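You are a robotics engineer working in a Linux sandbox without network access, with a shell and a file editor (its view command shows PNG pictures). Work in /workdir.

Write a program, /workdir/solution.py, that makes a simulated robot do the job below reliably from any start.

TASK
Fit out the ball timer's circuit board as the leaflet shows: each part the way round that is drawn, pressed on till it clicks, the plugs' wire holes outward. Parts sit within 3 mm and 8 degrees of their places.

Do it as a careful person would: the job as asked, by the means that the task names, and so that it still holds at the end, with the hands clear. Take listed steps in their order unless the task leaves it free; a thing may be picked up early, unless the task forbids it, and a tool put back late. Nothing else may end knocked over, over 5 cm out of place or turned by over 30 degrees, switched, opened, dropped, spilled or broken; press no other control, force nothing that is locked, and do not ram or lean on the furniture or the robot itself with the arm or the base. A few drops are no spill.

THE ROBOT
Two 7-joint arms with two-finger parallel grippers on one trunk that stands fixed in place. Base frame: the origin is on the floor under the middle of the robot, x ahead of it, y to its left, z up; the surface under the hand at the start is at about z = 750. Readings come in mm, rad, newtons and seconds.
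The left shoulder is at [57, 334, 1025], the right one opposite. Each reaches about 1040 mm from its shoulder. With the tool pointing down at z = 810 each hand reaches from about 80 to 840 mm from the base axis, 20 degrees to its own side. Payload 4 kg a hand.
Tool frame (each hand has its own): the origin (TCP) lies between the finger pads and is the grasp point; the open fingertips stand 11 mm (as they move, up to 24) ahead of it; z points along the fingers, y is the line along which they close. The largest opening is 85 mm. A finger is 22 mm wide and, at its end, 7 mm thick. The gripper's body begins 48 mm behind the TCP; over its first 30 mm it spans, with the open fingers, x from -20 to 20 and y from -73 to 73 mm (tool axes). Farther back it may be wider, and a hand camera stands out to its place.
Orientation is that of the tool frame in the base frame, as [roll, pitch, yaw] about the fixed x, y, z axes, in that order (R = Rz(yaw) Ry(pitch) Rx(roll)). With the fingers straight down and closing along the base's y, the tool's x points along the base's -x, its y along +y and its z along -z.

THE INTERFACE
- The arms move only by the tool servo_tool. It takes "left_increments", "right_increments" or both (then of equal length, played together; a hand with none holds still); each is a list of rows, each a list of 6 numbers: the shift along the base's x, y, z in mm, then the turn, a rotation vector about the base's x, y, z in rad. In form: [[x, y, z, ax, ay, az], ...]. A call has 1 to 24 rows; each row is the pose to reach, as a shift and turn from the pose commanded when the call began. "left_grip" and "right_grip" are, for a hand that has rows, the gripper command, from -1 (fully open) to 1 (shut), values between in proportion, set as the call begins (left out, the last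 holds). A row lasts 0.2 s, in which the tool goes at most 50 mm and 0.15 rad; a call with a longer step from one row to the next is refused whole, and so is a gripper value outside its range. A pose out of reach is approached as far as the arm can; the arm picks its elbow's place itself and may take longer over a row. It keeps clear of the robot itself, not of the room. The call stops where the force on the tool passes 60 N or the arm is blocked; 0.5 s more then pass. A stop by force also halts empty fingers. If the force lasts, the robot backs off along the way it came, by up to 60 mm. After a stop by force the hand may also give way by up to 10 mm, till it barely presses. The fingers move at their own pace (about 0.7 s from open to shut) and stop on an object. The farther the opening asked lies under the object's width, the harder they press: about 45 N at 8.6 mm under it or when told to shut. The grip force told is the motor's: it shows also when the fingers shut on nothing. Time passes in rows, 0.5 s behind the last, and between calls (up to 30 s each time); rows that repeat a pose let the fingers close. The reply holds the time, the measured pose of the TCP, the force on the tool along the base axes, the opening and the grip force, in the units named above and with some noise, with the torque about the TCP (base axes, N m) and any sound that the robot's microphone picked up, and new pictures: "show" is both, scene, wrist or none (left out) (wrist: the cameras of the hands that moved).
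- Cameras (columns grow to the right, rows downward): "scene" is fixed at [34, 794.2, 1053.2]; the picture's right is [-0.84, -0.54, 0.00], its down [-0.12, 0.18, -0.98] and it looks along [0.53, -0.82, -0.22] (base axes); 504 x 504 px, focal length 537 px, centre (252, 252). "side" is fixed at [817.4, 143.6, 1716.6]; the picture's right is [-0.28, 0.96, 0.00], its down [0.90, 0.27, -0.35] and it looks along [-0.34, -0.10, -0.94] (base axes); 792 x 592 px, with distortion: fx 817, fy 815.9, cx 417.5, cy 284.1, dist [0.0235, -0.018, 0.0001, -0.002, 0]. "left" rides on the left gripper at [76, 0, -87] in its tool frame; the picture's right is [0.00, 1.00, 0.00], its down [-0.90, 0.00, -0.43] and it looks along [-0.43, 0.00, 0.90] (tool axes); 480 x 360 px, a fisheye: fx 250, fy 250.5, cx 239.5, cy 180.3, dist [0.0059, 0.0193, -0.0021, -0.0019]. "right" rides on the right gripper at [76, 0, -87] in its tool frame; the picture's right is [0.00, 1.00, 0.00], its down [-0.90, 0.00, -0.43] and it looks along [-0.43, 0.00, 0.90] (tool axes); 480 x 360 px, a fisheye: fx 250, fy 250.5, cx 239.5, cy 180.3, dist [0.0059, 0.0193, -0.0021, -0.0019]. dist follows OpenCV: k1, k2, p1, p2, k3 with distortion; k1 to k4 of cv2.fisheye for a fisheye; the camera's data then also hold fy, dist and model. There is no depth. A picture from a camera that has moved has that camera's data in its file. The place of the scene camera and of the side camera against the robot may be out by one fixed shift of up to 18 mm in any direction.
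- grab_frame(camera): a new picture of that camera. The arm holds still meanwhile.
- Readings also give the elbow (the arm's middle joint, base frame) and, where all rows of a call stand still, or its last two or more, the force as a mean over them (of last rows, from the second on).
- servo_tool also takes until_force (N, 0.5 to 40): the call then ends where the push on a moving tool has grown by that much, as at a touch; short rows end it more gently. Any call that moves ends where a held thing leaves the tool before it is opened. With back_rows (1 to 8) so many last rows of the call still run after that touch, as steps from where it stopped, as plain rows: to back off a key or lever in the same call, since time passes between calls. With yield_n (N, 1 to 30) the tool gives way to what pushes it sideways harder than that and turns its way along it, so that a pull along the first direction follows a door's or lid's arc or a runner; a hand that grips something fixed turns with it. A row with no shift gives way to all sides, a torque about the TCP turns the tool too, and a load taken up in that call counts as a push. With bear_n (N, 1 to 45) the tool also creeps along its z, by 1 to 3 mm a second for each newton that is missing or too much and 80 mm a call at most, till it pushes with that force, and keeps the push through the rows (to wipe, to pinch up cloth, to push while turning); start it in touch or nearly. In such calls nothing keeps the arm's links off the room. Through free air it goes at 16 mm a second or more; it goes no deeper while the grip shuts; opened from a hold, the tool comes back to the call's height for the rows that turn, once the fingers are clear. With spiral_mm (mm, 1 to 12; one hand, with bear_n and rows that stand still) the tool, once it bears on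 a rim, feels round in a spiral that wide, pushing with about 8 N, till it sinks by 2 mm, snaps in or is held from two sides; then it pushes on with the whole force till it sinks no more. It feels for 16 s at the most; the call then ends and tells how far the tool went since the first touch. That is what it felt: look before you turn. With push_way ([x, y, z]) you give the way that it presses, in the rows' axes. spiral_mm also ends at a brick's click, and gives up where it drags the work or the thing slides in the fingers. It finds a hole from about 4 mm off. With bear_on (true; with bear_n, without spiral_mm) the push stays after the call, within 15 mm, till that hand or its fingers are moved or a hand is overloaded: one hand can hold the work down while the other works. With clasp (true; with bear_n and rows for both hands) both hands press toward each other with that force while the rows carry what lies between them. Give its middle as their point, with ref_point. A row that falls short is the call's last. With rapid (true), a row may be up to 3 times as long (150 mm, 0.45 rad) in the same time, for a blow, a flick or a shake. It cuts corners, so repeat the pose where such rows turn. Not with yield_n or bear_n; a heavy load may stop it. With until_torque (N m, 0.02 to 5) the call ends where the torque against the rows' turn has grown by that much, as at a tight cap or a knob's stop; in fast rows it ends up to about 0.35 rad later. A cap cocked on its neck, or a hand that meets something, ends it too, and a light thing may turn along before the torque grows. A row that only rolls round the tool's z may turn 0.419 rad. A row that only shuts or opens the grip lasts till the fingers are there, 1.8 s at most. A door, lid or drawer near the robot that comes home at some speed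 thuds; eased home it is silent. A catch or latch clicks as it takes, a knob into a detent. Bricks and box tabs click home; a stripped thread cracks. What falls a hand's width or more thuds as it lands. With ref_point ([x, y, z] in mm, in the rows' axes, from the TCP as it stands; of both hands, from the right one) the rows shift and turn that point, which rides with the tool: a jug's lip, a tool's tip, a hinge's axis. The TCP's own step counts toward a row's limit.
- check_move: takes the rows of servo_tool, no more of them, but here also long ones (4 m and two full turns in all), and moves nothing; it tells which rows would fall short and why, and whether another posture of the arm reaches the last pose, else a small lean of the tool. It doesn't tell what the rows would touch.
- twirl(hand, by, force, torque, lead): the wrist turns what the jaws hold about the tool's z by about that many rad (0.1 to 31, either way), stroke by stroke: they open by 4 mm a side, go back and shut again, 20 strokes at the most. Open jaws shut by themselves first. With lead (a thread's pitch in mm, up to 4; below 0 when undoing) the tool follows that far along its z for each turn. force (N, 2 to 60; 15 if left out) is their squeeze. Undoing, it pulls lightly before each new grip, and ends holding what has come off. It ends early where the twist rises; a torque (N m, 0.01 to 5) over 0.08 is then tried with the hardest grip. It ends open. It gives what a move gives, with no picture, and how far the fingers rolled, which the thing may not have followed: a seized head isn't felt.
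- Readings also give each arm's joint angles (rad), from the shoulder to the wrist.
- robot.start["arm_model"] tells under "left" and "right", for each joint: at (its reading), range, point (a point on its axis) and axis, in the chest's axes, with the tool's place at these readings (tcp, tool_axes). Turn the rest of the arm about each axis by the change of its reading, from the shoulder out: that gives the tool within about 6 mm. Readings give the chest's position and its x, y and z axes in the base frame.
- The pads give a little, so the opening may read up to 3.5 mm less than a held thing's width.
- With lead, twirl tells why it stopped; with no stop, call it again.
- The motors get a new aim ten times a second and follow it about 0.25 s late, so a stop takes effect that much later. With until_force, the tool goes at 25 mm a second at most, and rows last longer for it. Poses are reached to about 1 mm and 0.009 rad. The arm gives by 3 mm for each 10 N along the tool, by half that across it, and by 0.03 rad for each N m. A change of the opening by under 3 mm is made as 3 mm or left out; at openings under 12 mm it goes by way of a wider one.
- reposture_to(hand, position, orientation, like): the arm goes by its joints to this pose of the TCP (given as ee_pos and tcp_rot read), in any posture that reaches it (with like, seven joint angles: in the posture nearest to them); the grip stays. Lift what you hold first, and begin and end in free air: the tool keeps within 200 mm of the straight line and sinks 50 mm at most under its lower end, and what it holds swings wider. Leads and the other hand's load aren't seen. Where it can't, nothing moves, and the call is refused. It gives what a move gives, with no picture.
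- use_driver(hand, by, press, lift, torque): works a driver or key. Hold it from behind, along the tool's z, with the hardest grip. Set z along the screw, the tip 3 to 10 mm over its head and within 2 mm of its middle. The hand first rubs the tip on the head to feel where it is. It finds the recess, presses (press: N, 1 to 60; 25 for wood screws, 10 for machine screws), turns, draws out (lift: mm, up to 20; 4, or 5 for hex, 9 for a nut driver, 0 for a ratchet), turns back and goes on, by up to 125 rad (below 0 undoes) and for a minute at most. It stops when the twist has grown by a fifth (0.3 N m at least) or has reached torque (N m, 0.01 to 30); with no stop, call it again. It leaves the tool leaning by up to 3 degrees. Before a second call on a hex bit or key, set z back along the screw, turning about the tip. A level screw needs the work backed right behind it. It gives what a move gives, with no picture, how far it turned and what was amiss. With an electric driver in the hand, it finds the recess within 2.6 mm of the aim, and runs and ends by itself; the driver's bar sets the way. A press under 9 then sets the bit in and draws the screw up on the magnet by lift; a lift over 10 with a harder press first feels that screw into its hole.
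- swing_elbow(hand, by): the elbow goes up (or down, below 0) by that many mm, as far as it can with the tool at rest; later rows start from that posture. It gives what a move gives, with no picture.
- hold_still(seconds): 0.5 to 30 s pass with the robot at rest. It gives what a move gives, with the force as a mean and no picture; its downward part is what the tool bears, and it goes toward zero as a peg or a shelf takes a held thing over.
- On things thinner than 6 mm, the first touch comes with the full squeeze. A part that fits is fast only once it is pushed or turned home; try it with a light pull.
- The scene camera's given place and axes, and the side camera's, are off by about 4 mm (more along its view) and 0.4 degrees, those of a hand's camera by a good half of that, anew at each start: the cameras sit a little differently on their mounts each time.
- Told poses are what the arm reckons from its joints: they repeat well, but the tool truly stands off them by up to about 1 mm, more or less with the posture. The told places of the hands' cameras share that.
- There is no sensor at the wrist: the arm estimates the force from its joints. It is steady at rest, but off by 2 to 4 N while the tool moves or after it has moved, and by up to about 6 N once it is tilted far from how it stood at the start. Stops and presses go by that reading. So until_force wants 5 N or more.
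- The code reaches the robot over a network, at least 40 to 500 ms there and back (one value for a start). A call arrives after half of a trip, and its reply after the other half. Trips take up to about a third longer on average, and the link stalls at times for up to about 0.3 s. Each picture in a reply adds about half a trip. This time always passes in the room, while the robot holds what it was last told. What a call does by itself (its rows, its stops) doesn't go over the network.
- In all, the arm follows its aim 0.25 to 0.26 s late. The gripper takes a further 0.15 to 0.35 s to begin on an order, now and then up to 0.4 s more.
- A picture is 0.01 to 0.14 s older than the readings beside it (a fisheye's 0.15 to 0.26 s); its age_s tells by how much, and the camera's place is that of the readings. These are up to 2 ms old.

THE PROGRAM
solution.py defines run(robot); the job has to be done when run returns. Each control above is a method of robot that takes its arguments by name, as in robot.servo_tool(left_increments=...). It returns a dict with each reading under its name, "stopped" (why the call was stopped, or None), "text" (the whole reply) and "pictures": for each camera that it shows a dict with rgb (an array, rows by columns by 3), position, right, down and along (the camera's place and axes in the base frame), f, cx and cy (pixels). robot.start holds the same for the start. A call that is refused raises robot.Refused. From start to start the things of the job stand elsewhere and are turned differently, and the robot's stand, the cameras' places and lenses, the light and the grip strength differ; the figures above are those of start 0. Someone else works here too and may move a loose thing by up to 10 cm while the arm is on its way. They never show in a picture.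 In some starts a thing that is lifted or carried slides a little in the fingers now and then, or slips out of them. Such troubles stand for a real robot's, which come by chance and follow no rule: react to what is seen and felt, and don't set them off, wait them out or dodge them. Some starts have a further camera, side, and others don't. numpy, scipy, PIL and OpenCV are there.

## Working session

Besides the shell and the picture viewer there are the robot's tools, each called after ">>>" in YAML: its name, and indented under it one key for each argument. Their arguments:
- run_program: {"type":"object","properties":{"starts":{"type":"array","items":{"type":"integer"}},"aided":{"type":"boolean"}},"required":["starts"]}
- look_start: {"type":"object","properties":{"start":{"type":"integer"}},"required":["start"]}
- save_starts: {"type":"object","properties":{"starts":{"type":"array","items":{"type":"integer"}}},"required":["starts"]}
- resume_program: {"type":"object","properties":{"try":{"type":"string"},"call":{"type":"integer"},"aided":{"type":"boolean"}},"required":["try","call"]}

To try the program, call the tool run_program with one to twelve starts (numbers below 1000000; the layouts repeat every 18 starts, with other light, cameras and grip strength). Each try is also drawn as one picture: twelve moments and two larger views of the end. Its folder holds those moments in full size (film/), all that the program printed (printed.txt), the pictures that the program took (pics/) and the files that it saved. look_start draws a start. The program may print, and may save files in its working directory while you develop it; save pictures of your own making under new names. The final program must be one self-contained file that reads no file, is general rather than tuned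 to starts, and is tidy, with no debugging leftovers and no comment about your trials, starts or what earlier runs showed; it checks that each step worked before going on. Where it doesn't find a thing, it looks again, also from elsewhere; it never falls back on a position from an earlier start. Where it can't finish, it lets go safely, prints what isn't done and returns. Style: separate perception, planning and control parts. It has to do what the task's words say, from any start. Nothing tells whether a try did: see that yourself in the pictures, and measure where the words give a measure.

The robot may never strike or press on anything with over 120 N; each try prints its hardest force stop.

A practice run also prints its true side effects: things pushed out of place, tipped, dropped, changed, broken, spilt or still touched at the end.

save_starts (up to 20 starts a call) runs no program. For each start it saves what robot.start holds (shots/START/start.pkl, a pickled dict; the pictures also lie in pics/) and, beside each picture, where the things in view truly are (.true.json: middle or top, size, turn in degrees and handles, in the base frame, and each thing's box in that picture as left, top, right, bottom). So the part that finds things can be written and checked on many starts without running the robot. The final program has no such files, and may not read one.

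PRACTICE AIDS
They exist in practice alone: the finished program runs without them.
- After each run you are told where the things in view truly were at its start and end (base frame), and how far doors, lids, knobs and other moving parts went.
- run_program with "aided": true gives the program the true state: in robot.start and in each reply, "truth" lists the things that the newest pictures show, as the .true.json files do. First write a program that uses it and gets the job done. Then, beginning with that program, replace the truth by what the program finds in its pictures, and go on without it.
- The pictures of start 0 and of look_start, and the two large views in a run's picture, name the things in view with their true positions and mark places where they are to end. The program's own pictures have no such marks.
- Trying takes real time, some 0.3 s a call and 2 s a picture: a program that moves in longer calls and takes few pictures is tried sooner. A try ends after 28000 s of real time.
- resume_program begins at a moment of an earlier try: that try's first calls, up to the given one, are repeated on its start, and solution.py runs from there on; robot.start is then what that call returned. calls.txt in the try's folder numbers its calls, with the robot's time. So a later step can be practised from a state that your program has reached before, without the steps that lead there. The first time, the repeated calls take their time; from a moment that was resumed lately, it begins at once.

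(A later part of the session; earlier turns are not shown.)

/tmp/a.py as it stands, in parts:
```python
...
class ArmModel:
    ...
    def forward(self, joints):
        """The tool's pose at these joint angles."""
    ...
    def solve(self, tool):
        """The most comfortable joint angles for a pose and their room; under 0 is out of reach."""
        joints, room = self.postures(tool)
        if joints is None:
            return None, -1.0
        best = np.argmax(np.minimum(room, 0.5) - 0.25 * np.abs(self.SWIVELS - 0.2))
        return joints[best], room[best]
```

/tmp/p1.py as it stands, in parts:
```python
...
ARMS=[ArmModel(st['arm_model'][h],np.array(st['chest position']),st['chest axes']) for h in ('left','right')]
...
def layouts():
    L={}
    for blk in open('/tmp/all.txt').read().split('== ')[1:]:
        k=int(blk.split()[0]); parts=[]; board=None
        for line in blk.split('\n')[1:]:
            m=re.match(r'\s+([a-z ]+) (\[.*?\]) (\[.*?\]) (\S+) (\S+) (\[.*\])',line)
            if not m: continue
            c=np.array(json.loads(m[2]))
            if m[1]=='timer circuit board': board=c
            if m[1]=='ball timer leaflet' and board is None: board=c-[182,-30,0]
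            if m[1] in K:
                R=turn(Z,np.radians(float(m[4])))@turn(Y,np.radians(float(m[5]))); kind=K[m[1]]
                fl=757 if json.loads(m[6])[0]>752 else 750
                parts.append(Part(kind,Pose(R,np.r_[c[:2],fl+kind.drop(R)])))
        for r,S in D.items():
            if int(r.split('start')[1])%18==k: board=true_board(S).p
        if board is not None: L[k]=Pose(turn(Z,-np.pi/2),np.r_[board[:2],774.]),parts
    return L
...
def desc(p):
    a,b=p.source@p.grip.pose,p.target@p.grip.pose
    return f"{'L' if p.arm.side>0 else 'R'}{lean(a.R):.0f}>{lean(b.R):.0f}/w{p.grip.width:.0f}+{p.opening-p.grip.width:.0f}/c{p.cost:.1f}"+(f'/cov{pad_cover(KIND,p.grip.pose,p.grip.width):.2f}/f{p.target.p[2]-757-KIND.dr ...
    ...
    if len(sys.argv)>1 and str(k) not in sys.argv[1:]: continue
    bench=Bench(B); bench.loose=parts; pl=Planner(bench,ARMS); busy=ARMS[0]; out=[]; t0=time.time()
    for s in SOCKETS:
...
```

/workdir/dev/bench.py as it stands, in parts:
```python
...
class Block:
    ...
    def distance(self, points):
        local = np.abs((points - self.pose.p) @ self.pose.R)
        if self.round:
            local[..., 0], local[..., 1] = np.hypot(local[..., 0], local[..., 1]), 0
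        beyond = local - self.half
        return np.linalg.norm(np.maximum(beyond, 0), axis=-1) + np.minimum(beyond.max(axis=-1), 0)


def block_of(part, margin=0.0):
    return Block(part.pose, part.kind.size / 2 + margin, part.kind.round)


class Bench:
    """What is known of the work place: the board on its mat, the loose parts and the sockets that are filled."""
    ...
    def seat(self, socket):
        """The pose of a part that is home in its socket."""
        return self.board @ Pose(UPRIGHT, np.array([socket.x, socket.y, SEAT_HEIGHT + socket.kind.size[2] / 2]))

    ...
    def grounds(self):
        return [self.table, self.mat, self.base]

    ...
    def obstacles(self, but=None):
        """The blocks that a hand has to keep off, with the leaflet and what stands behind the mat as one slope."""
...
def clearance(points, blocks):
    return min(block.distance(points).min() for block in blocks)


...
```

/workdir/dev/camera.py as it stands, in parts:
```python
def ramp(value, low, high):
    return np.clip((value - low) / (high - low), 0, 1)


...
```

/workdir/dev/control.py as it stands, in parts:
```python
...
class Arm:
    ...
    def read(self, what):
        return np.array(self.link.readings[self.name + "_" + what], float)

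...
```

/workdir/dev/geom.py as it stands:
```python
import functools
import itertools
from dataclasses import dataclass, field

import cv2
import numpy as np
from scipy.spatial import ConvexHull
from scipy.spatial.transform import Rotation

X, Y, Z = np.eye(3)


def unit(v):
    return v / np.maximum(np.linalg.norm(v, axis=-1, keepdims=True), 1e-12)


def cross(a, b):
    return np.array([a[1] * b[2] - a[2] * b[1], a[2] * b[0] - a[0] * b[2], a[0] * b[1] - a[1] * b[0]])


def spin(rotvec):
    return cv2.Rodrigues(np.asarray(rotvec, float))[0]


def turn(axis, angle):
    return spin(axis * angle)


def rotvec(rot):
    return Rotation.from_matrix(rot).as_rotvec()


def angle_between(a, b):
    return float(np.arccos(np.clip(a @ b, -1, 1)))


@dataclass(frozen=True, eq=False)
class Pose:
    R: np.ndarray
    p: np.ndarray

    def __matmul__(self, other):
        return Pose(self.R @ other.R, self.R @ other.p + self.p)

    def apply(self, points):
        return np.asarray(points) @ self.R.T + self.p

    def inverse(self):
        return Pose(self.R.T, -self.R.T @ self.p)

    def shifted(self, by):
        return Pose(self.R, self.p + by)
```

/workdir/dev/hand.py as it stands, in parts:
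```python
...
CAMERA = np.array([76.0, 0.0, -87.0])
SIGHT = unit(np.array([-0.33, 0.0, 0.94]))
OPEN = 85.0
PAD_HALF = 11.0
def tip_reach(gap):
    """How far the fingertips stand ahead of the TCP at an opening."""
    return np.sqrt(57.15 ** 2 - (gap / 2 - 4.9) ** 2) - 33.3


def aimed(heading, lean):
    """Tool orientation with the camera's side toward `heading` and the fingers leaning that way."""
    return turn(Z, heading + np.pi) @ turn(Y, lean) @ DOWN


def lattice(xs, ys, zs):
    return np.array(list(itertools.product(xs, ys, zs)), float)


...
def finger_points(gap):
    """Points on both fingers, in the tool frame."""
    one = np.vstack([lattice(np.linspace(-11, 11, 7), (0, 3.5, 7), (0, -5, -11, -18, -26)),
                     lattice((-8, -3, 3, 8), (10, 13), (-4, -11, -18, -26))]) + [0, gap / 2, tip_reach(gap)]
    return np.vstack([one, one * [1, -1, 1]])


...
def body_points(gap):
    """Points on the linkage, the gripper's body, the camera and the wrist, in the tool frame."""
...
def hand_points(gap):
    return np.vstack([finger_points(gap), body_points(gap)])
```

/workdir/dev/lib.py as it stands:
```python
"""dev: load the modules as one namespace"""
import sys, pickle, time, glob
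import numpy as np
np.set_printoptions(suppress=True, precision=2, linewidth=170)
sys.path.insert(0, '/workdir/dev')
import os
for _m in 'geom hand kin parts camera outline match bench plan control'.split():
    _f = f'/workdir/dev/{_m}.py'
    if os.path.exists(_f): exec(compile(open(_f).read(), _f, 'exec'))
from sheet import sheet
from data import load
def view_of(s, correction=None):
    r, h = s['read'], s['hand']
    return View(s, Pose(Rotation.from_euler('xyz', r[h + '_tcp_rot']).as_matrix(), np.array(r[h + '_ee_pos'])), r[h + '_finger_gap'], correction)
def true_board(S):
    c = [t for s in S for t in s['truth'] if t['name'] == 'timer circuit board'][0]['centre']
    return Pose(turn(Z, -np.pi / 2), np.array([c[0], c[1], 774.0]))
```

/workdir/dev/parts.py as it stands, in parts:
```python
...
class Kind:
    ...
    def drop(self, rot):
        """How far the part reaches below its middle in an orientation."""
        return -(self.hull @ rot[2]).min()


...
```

```bash
cd /workdir/dev; cat > plan.py <<'EOF'
HOVER, CARRY = 35.0, 80.0
LEANS = np.radians([-45, -40, -30, -20, -10, 0, 10, 20, 30, 40, 45, 50, 58])


@dataclass(frozen=True, eq=False)
class Grip:
    """Where the tool holds a part, in the part's frame."""

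    pose: Pose
    width: float
    cost: float


@dataclass(frozen=True, eq=False)
class Transfer:
    """One pick and place: the part's pose before and after, and how it is held."""

    arm: ArmModel
    grip: Grip
    opening: float
    source: Pose
    target: Pose
    cost: float
    seats: bool = False


def underside(kind, rot):
    """The direction, in the part's frame, of the side that it lies on."""
    down = -rot[2]
    nearest = np.argmax(np.abs(down))
    return down if kind.round and nearest != 2 else np.eye(3)[nearest] * np.sign(down[nearest])


def level(down, axis):
    """The orientation that has these two of a part's directions pointing down and along x."""
    return np.array([axis, cross(-down, axis), -down])


def symmetric_turns(kind):
    return [Pose(turn(Z, 2 * np.pi * k / kind.ways), 0 * Z) for k in range(kind.ways)]


def pad_cover(kind, tool, width):
    """The share of the part's gripping faces that lies well inside the pads."""
    x, _, z = tool.inverse().apply(kind.core).T
    beyond = np.c_[np.abs(x) - PAD_HALF, z - tip_reach(width)] + 4
    inside = 4 - np.linalg.norm(np.maximum(beyond, 0), axis=1) - np.minimum(beyond.max(axis=1), 0)
    return ramp(inside, -0.5, 2.5).mean()


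def grips(kind, closings, downs, margins):
    """The grips along these closing axes that stay by a margin over each of these undersides, the best first."""
    found = []
    for closing, lean in itertools.product(closings, LEANS):
        along = turn(closing, lean) @ downs[0]
        rot = np.array([cross(closing, along), closing, along]).T
        leans = [np.arctan2(-rot[:, 0] @ down, along @ down) for down in downs]
        if not all(LEANS[0] - 0.02 < value < LEANS[-1] + 0.02 for value in leans):
            continue
        span = kind.hull @ closing
        width, middle = round(np.ptp(span), 1), closing * (span.max() + span.min()) / 2
        awkward = 0.5 * np.abs(leans).max() ** 1.5 + 1.0 * (kind.round and abs(closing[2]) > 0.5)
        for offset in (-9, -6, -3, 0, 3, 6, 9):
            fingers = finger_points(width) @ rot.T + offset * rot[:, 0]
            depth = min(((kind.hull @ down).max() - margin - (fingers @ down).max()) / (along @ down)
                        for down, margin in zip(downs, margins))
            tool = Pose(rot, middle + offset * rot[:, 0] + depth * along)
            cover = pad_cover(kind, tool, width)
            if cover > 0.15:
                found.append(Grip(tool, width, awkward - 1.2 * np.log(cover) + 0.01 * abs(offset)))
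    return sorted(found, key=lambda grip: grip.cost)


class Handling:
    """Plans a part's next move on its way to a socket, within the arms' reach and clear of everything else."""

    def __init__(self, bench, arms, busy, part, socket):
        self.bench, self.arms, self.busy, self.kind, self.socket = bench, arms, busy, part.kind, socket
        self.pose, self.grounds, self.blocks = part.pose, bench.grounds(), bench.obstacles(but=part)
        self.spots = self.free_spots([block_of(other) for other in bench.loose if other is not part])

    def next_transfer(self):
        direct = self.onward(self.pose)
        if direct and direct.cost < (1.3 if direct.seats else 2.6):
            return direct
        detour = self.detour()
        return detour if detour and (not direct or detour.cost + 0.3 < direct.cost) else direct

    def onward(self, pose):
        tilt = angle_between(pose.R[:, 2], Z)
        return self.to_socket(pose) if tilt < 0.1 else self.flip(pose) if tilt > np.pi / 4 else None

    def to_socket(self, pose):
        targets = [(0.0, self.bench.seat(self.socket) @ same) for same in symmetric_turns(self.kind)]
        plan = self.transfer(pose, self.closings(-Z), -Z, targets)
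        return plan and replace(plan, seats=True)

    def flip(self, pose):
        """Turns a part on its side upright, or one that is upside down on to its side; it falls the last bit."""
        down, best = underside(self.kind, pose.R), None
        for landing in [-Z] if abs(down[2]) < 0.9 else self.closings(down):
            axis = unit(cross(down, landing))
            tipping = np.arctan2(abs(cross(axis, landing)) @ self.kind.size, abs(landing) @ self.kind.size)
            for short, fall in itertools.product(tipping * np.array([0.4, 0.2, 0]), (5, 2.5, 0)):
                leaning = turn(axis, -short) @ landing
                targets = [(cost + 1.5 * short + 0.12 * fall, place.shifted(Z * fall))
                           for cost, place in self.on_mat(level(leaning, axis))]
                limit = best.cost if best else np.inf
                best = self.transfer(pose, [axis, -axis], leaning, targets, (1, 1 - fall), limit) or best
        return best

    def detour(self):
        """Sets the part down on the mat, the same side up, where and how it can best be taken on from."""
        down = underside(self.kind, self.pose.R)
        closings, targets = self.closings(down), []
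        for cost, place in self.on_mat(level(down, closings[0])):
            if abs(down[2]) < 0.9:
                cost += 0.5 * angle_between(place.R[:, 2], -X)
            elif self.kind.ways == 1:
                cost += 0.2 * angle_between(place.R[:, 0], self.bench.board.R[:, 0])
            else:
                cost += 0.5 * angle_between(place.R @ closings[0], X)
            targets.append((cost, place))
        targets.sort(key=lambda target: target[0])
        followed = ((cost, place, self.onward(place)) for cost, place in targets[:40])
        useful = ((0.3 * cost + plan.cost, place) for cost, place, plan in followed if plan)
        return self.transfer(self.pose, closings, down, list(itertools.islice(useful, 6)))

    def closings(self, down):
        """The part's directions that the fingers can close along while it lies on a side."""
        if abs(down[2]) == 1:
            return [Y] if self.kind.ways > 1 else [X, Y, -X, -Y]
        across = unit(cross(down, Z))
        return [across, -across, cross(down, across), -cross(down, across)]

    def free_spots(self, others):
        """Places on the mat with room round them, each with a cost by its distance from the socket."""
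        places = self.bench.board.apply(lattice(np.arange(-270, 271, 15), np.arange(-135, 30, 15), [-PCB_OVER_MAT]))
        room = np.min([block.distance(places + 5 * Z) for block in others + [self.bench.base]], axis=0) - self.kind.radius
        front = self.bench.seat(self.socket).p - 130 * self.bench.board.R[:, 1]
        costs = 0.02 * np.maximum(45 - room, 0) + 0.002 * np.linalg.norm(places - front, axis=1)
        chosen = []
        for k in np.argsort(costs):
            if room[k] > 15 and len(chosen) < 6 and all(np.linalg.norm(places[k] - spot) > 55 for _, spot in chosen):
                chosen.append((costs[k], places[k]))
        return chosen

    def on_mat(self, rot):
        """The (cost, pose) places on the mat for the part in an orientation, turned any way about the vertical."""
        return [(cost, Pose(turn(Z, yaw) @ rot, spot + Z * self.kind.drop(rot)))
                for cost, spot in self.spots for yaw in np.radians(np.arange(0, 360, 30))]

    def transfer(self, pose, closings, landing, targets, margins=(2, 2), limit=np.inf):
        """The cheapest way to bring the part, to land with that side down, to one of some (cost, pose) places."""
        if not targets:
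            return None
        down, best = underside(self.kind, pose.R), None
        sources = [(0.0, pose @ same) for same in symmetric_turns(self.kind)[:None if abs(down[2]) == 1 else 1]]
        targets = sorted(targets, key=lambda target: target[0])
        for grip, arm in itertools.product(grips(self.kind, closings, [down, landing], margins), self.arms):
            cost = grip.cost + 0.15 * (arm is not self.busy)
            taking, source, opening = self.stance(arm, grip, sources, (16, 12, 8), limit - cost - targets[0][0])
            if source:
                leaving, target, _ = self.stance(arm, grip, targets, [7], limit - cost - taking)
                if target:
                    limit = cost + taking + leaving
                    best = Transfer(arm, grip, opening, source, target, limit)
        return best

    def stance(self, arm, grip, places, spares, limit):
        """The cheapest of some (cost, pose) places for the part in a grip, as (cost, pose, opening)."""
        best = (limit, None, None)
        for cost, pose in places:
            if cost >= best[0]:
                break
            tool = pose @ grip.pose
            cost += strain(arm, tool)
            for spare in spares if cost < best[0] else ():
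                total = cost + self.crowding(tool, grip.width + spare) + 0.04 * (spares[0] - spare)
                if total < best[0]:
                    best = (total, pose, grip.width + spare)
        return best

    def crowding(self, tool, gap):
        """What it costs that the hand comes near things; infinite where it would touch them."""
        fingers, body = tool.apply(finger_points(gap)), tool.apply(body_points(gap))
        if clearance(fingers, self.grounds) < 0.5:
            return np.inf
        near = [block for block in self.blocks if block.distance(tool.p) < 260]
        free = min(clearance(fingers, near), clearance(body, near + self.grounds) - 3)
        return np.inf if free < 0.5 else 0.12 * max(5 - free, 0)


def strain(arm, tool):
    """What it costs an arm to work at a pose and above it; infinite where it can't."""
    room = np.inf
    for rise in (0, CARRY):
        room = min(room, arm.solve(tool.shifted(Z * rise))[1])
        if room < 0.1:
            return np.inf
    return 0.8 * max(0.5 - room, 0)


def viewpoint(bench, arm, joints, target, direction, distance=165.0):
    """A tool pose near the present posture whose camera sees the target from that direction, or None."""
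    blocks, options = bench.grounds() + bench.obstacles(), []
    for heading, lean in itertools.product(np.radians(np.arange(0, 360, 30)), np.radians(np.arange(-30, 61, 15))):
        rot = aimed(heading, lean)
        x, y, z = -direction @ rot
        if z > 0 and -0.5 < x / z < 0.1 and abs(y / z) < 0.65:
            tool = Pose(rot, target + distance * direction - rot @ CAMERA)
            wanted, room = arm.solve(tool)
            if room > 0.1:
                options.append((0.2 * np.abs(wanted - joints).max() - min(room, 0.5) - 2 * SIGHT @ [x, y, z], tool))
    for _, tool in sorted(options, key=lambda option: option[0]):
        if clearance(tool.apply(hand_points(OPEN)), blocks) > 12:
            return tool
    return None


def route(arm, joints, here, goal, gap, height, blocks):
    """Poses that cross over to above the goal, at this height or as much higher as keeps them clear, and the last posture."""
    points, best = hand_points(round(gap)), None
    for top in height + np.arange(0, 181, 30):
        start, end = (pose.shifted(Z * max(0, top - pose.p[2])) for pose in (here, goal))
        wanted, _ = arm.solve(end)
        if wanted is None:
            break
        count = 2 + int(max(np.linalg.norm(end.p - start.p) / 45, np.linalg.norm(wanted - joints) / 0.11))
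        steps = np.linspace(0, 1, count + 1)[1:-1]
        path = [Pose(arm.forward(joints + (wanted - joints) * k).R, start.p + (end.p - start.p) * k) for k in steps]
        best = [start, *path, end], wanted
        if clearance(np.vstack([pose.apply(points) for pose in path]), blocks) > 15:
            break
    return best
EOF
sed -i 's/from dataclasses import dataclass, field/from dataclasses import dataclass, field, replace/' geom.py
sed -i 's/return min(block.distance(points).min() for block in blocks)/return min((block.distance(points).min() for block in blocks), default=np.inf)/' bench.py
python3 - <<'EOF'
s=open('/tmp/p1.py').read()
a=s.index("    bench=Bench(B)")
s=s[:a]+'''    bench=Bench(B); bench.loose=parts; busy=ARMS[0]; out=[]; t0=time.time()
    for s in SOCKETS:
        part=next((p for p in bench.loose if p.kind is s.kind),None)
        if part is None: continue
        o=s.label[:4]+':'; KIND=s.kind
        for it in range(5):
            p=Handling(bench,ARMS,busy,part,s).next_transfer()
            if not p: o+='FAIL '; break
            o+=desc(p); busy=p.arm; R=p.target.R
            if p.seats: break
            o+=' '
            d=-R[2]; n=np.argmax(abs(d)); d2=np.eye(3)[n]*np.sign(d[n]); ax=cross(d2,d)
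            if np.linalg.norm(ax)>1e-6 and not ('lamp' in KIND.name and n!=2): R=R@turn(unit(ax),angle_between(d,d2))
            part.pose=Pose(R,np.r_[p.target.p[:2],757+part.kind.drop(R)])
        bench.loose.remove(part); bench.filled.append(s); out.append(o)
    print(k,B.p[:2],f'{time.time()-t0:.0f}s',' | '.join(x for x in out if ' ' in x or float(x.split('/c')[1][:3])>1.25))
'''
s=s.replace("        if board is not None:","        board={4:np.array([640.,10]),11:np.array([740.,10])}.get(k,board)\n        if board is not None:")
open('/tmp/p1.py','w').write(s)
EOF
python3 /tmp/p1.py | sed 's/+16//g; s/\/w13//g'
```

```text
0 [640.  60.] 1s RED:L0>0/c2.5 L58>-33/c2.4/cov0.62/f5 L-0>0/c0.4 | GREE:L58>-33/c2.4/cov0.62/f5 L-0>0/c0.4 | YELL:L30>30/c1.6
1 [690. -90.] 4s DISP:L0>0/w50/c1.3 R10>10/w50/c0.9 | RED:L-0>-0/c2.6 L58>-33/c2.4/cov0.62/f5 R-10>-10/c0.8 | GREE:R0>0/c2.4 R58>-33/c2.3/cov0.62/f5 R-0>0/c0.4
2 [ 690. -140.] 2s RED:R0>0/c2.4 R58>-33/c2.2/cov0.62/f5 R-0>0/c0.5 | GREE:R-0>-0/c2.4 L58>-33/c2.3/cov0.62/f5 R-0>0/c0.5 | WHIT:L-20>50+8/c2.9/cov0.31/f-0 R-0>0/c0.6
3 [790.  60.] 15s CONT:R40>40/w45/c1.9 | RED:L0>0/c2.4 L58>-33/c2.2/cov0.62/f5 L-30>-30/c0.9 | GREE:R-10>-10/c2.5 R58>-33/c2.2/cov0.62/f5 L20>20/c0.9 | GATE:L0>0/w16/c1.2 L-30>-30/w15/c1.0 | GATE:R0>0/w15+8/c2.4 R20>20/w15/c0.7
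4 [640.  10.] 3s RED:L0>0/c2.5 R58>-33/c2.4/cov0.62/f5 R-0>0/c0.6 | GREE:R0>0/c2.3 R58>-33/c2.2/cov0.62/f5 R-0>0/c0.4 | YELL:FAIL 
5 [740.  10.] 5s CONT:R20>20/w45/c1.5 | RED:L0>0/c2.9 L58>-33/c2.4/cov0.62/f5 L20>20/c0.8 | GREE:R-10>-10/c3.9 R58>-33/c2.5/cov0.62/f5 R-20>-20/c0.8
6 [640.  60.] 2s RED:L-0>-0/c2.5 R58>-33/c2.4/cov0.62/f5 L-0>0/c0.5
7 [640. -40.] 1s RED:L-10>-10/c2.5 R58>-33/c2.4/cov0.62/f5 R-0>0/c0.4 | GREE:R0>0/w21/c3.3 R58>-33/c2.2/cov0.62/f5 R-0>0/c0.4
8 [790. -90.] 18s DISP:L10>10/w50/c2.5 R30>30/w50/c1.6 | CONT:R20>20/w45/c1.3 | RED:L0>0/c2.7 L58>-33/c2.3/cov0.62/f5 R-30>-30/c1.1 | GREE:R0>0/c2.3 R58>-33/c2.2/cov0.62/f5 R20>20/c0.8 | BUZZ:R58>-17/w16/c1.9/cov0.56/f-0 R-20>49/w16/c1.4/cov0.79/f0 R-10>-10/w16/c0.5 | WHIT:R30>30/c1.3 | GATE:R0>0/w16/c1.0 R20>20/w15/c0.7
9 [740.  10.] 7s LIFT:R0>0/w19/c0.8 R-10>-10/w19/c0.5 | RED:R0>0/c2.3 R58>-33/c2.3/cov0.62/f5 R20>20/c0.9 | GREE:R58>-33/c2.4/cov0.62/f5 R-20>-20/c0.8
10 [740.  10.] 4s RED:L0>0/c2.4 L58>-33/c2.2/cov0.62/f5 L20>20/c0.8 | GREE:R58>-33/c2.3/cov0.62/f5 R-20>-20/c0.8
11 [740.  10.] 12s DISP:L0>0/w20/c1.6 L20>20/w50/c1.1 | CONT:R-20>-20/w45/c1.6 | RED:R10>10/c2.3 R58>-33/c2.2/cov0.62/f5 R20>20/c0.9 | GREE:R0>0/c2.3 R58>-33/c2.2/cov0.62/f5 R-20>-20/c0.8
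12 [740.  60.] 5s RED:L-0>-0/c2.5 R58>-33/c2.4/cov0.62/f5 L20>20/c0.9 | GREE:L58>-33/c2.3/cov0.62/f5 L10>10/c0.6 | GATE:R0>0/w15+12/c2.2 R30>-42/w16/c1.6/cov0.51/f-0 R10>10/w15/c0.6
13 [640.  10.] 2s RED:R10>10+8/c3.1 R58>-33/c2.3/cov0.62/f5 R-0>0/c0.6 | GREE:L-0>-0/c2.6 R58>-33/c2.5/cov0.62/f5 R-0>0/c0.4
14 [690.  10.] 3s CONT:R0>0/w18/c0.9 L0>0/w45/c0.5 | RED:L0>0/c2.4 L58>-33/c2.3/cov0.62/f5 L10>10/c0.7 | GREE:L45>-46/c3.3/cov0.23/f5 L-10>-10/c0.6
15 [690. -40.] 2s RED:L-10>-10/c2.5 L58>-33/c2.2/cov0.62/f5 R10>10/c0.8 | GREE:L0>0/c2.4 L58>-33/c2.3/cov0.62/f5 R-0>0/c0.6
16 [690.  60.] 2s RED:L0>0/c2.4 L58>-33/c2.3/cov0.62/f5 L10>10/c0.6 | GREE:L0>0/c2.3 L58>-33/c2.2/cov0.62/f5 L-0>0/c0.4
17 [740.  10.] 6s DISP:L-10>-10/w50/c1.3 | CONT:R20>20/w45/c1.5 | RED:R0>0/c2.3 R58>-33/c2.2/cov0.62/f5 R20>20/c0.9 | GREE:R0>0/c2.3 R58>-33/c2.2/cov0.62/f5 R-20>-20/c0.8
```

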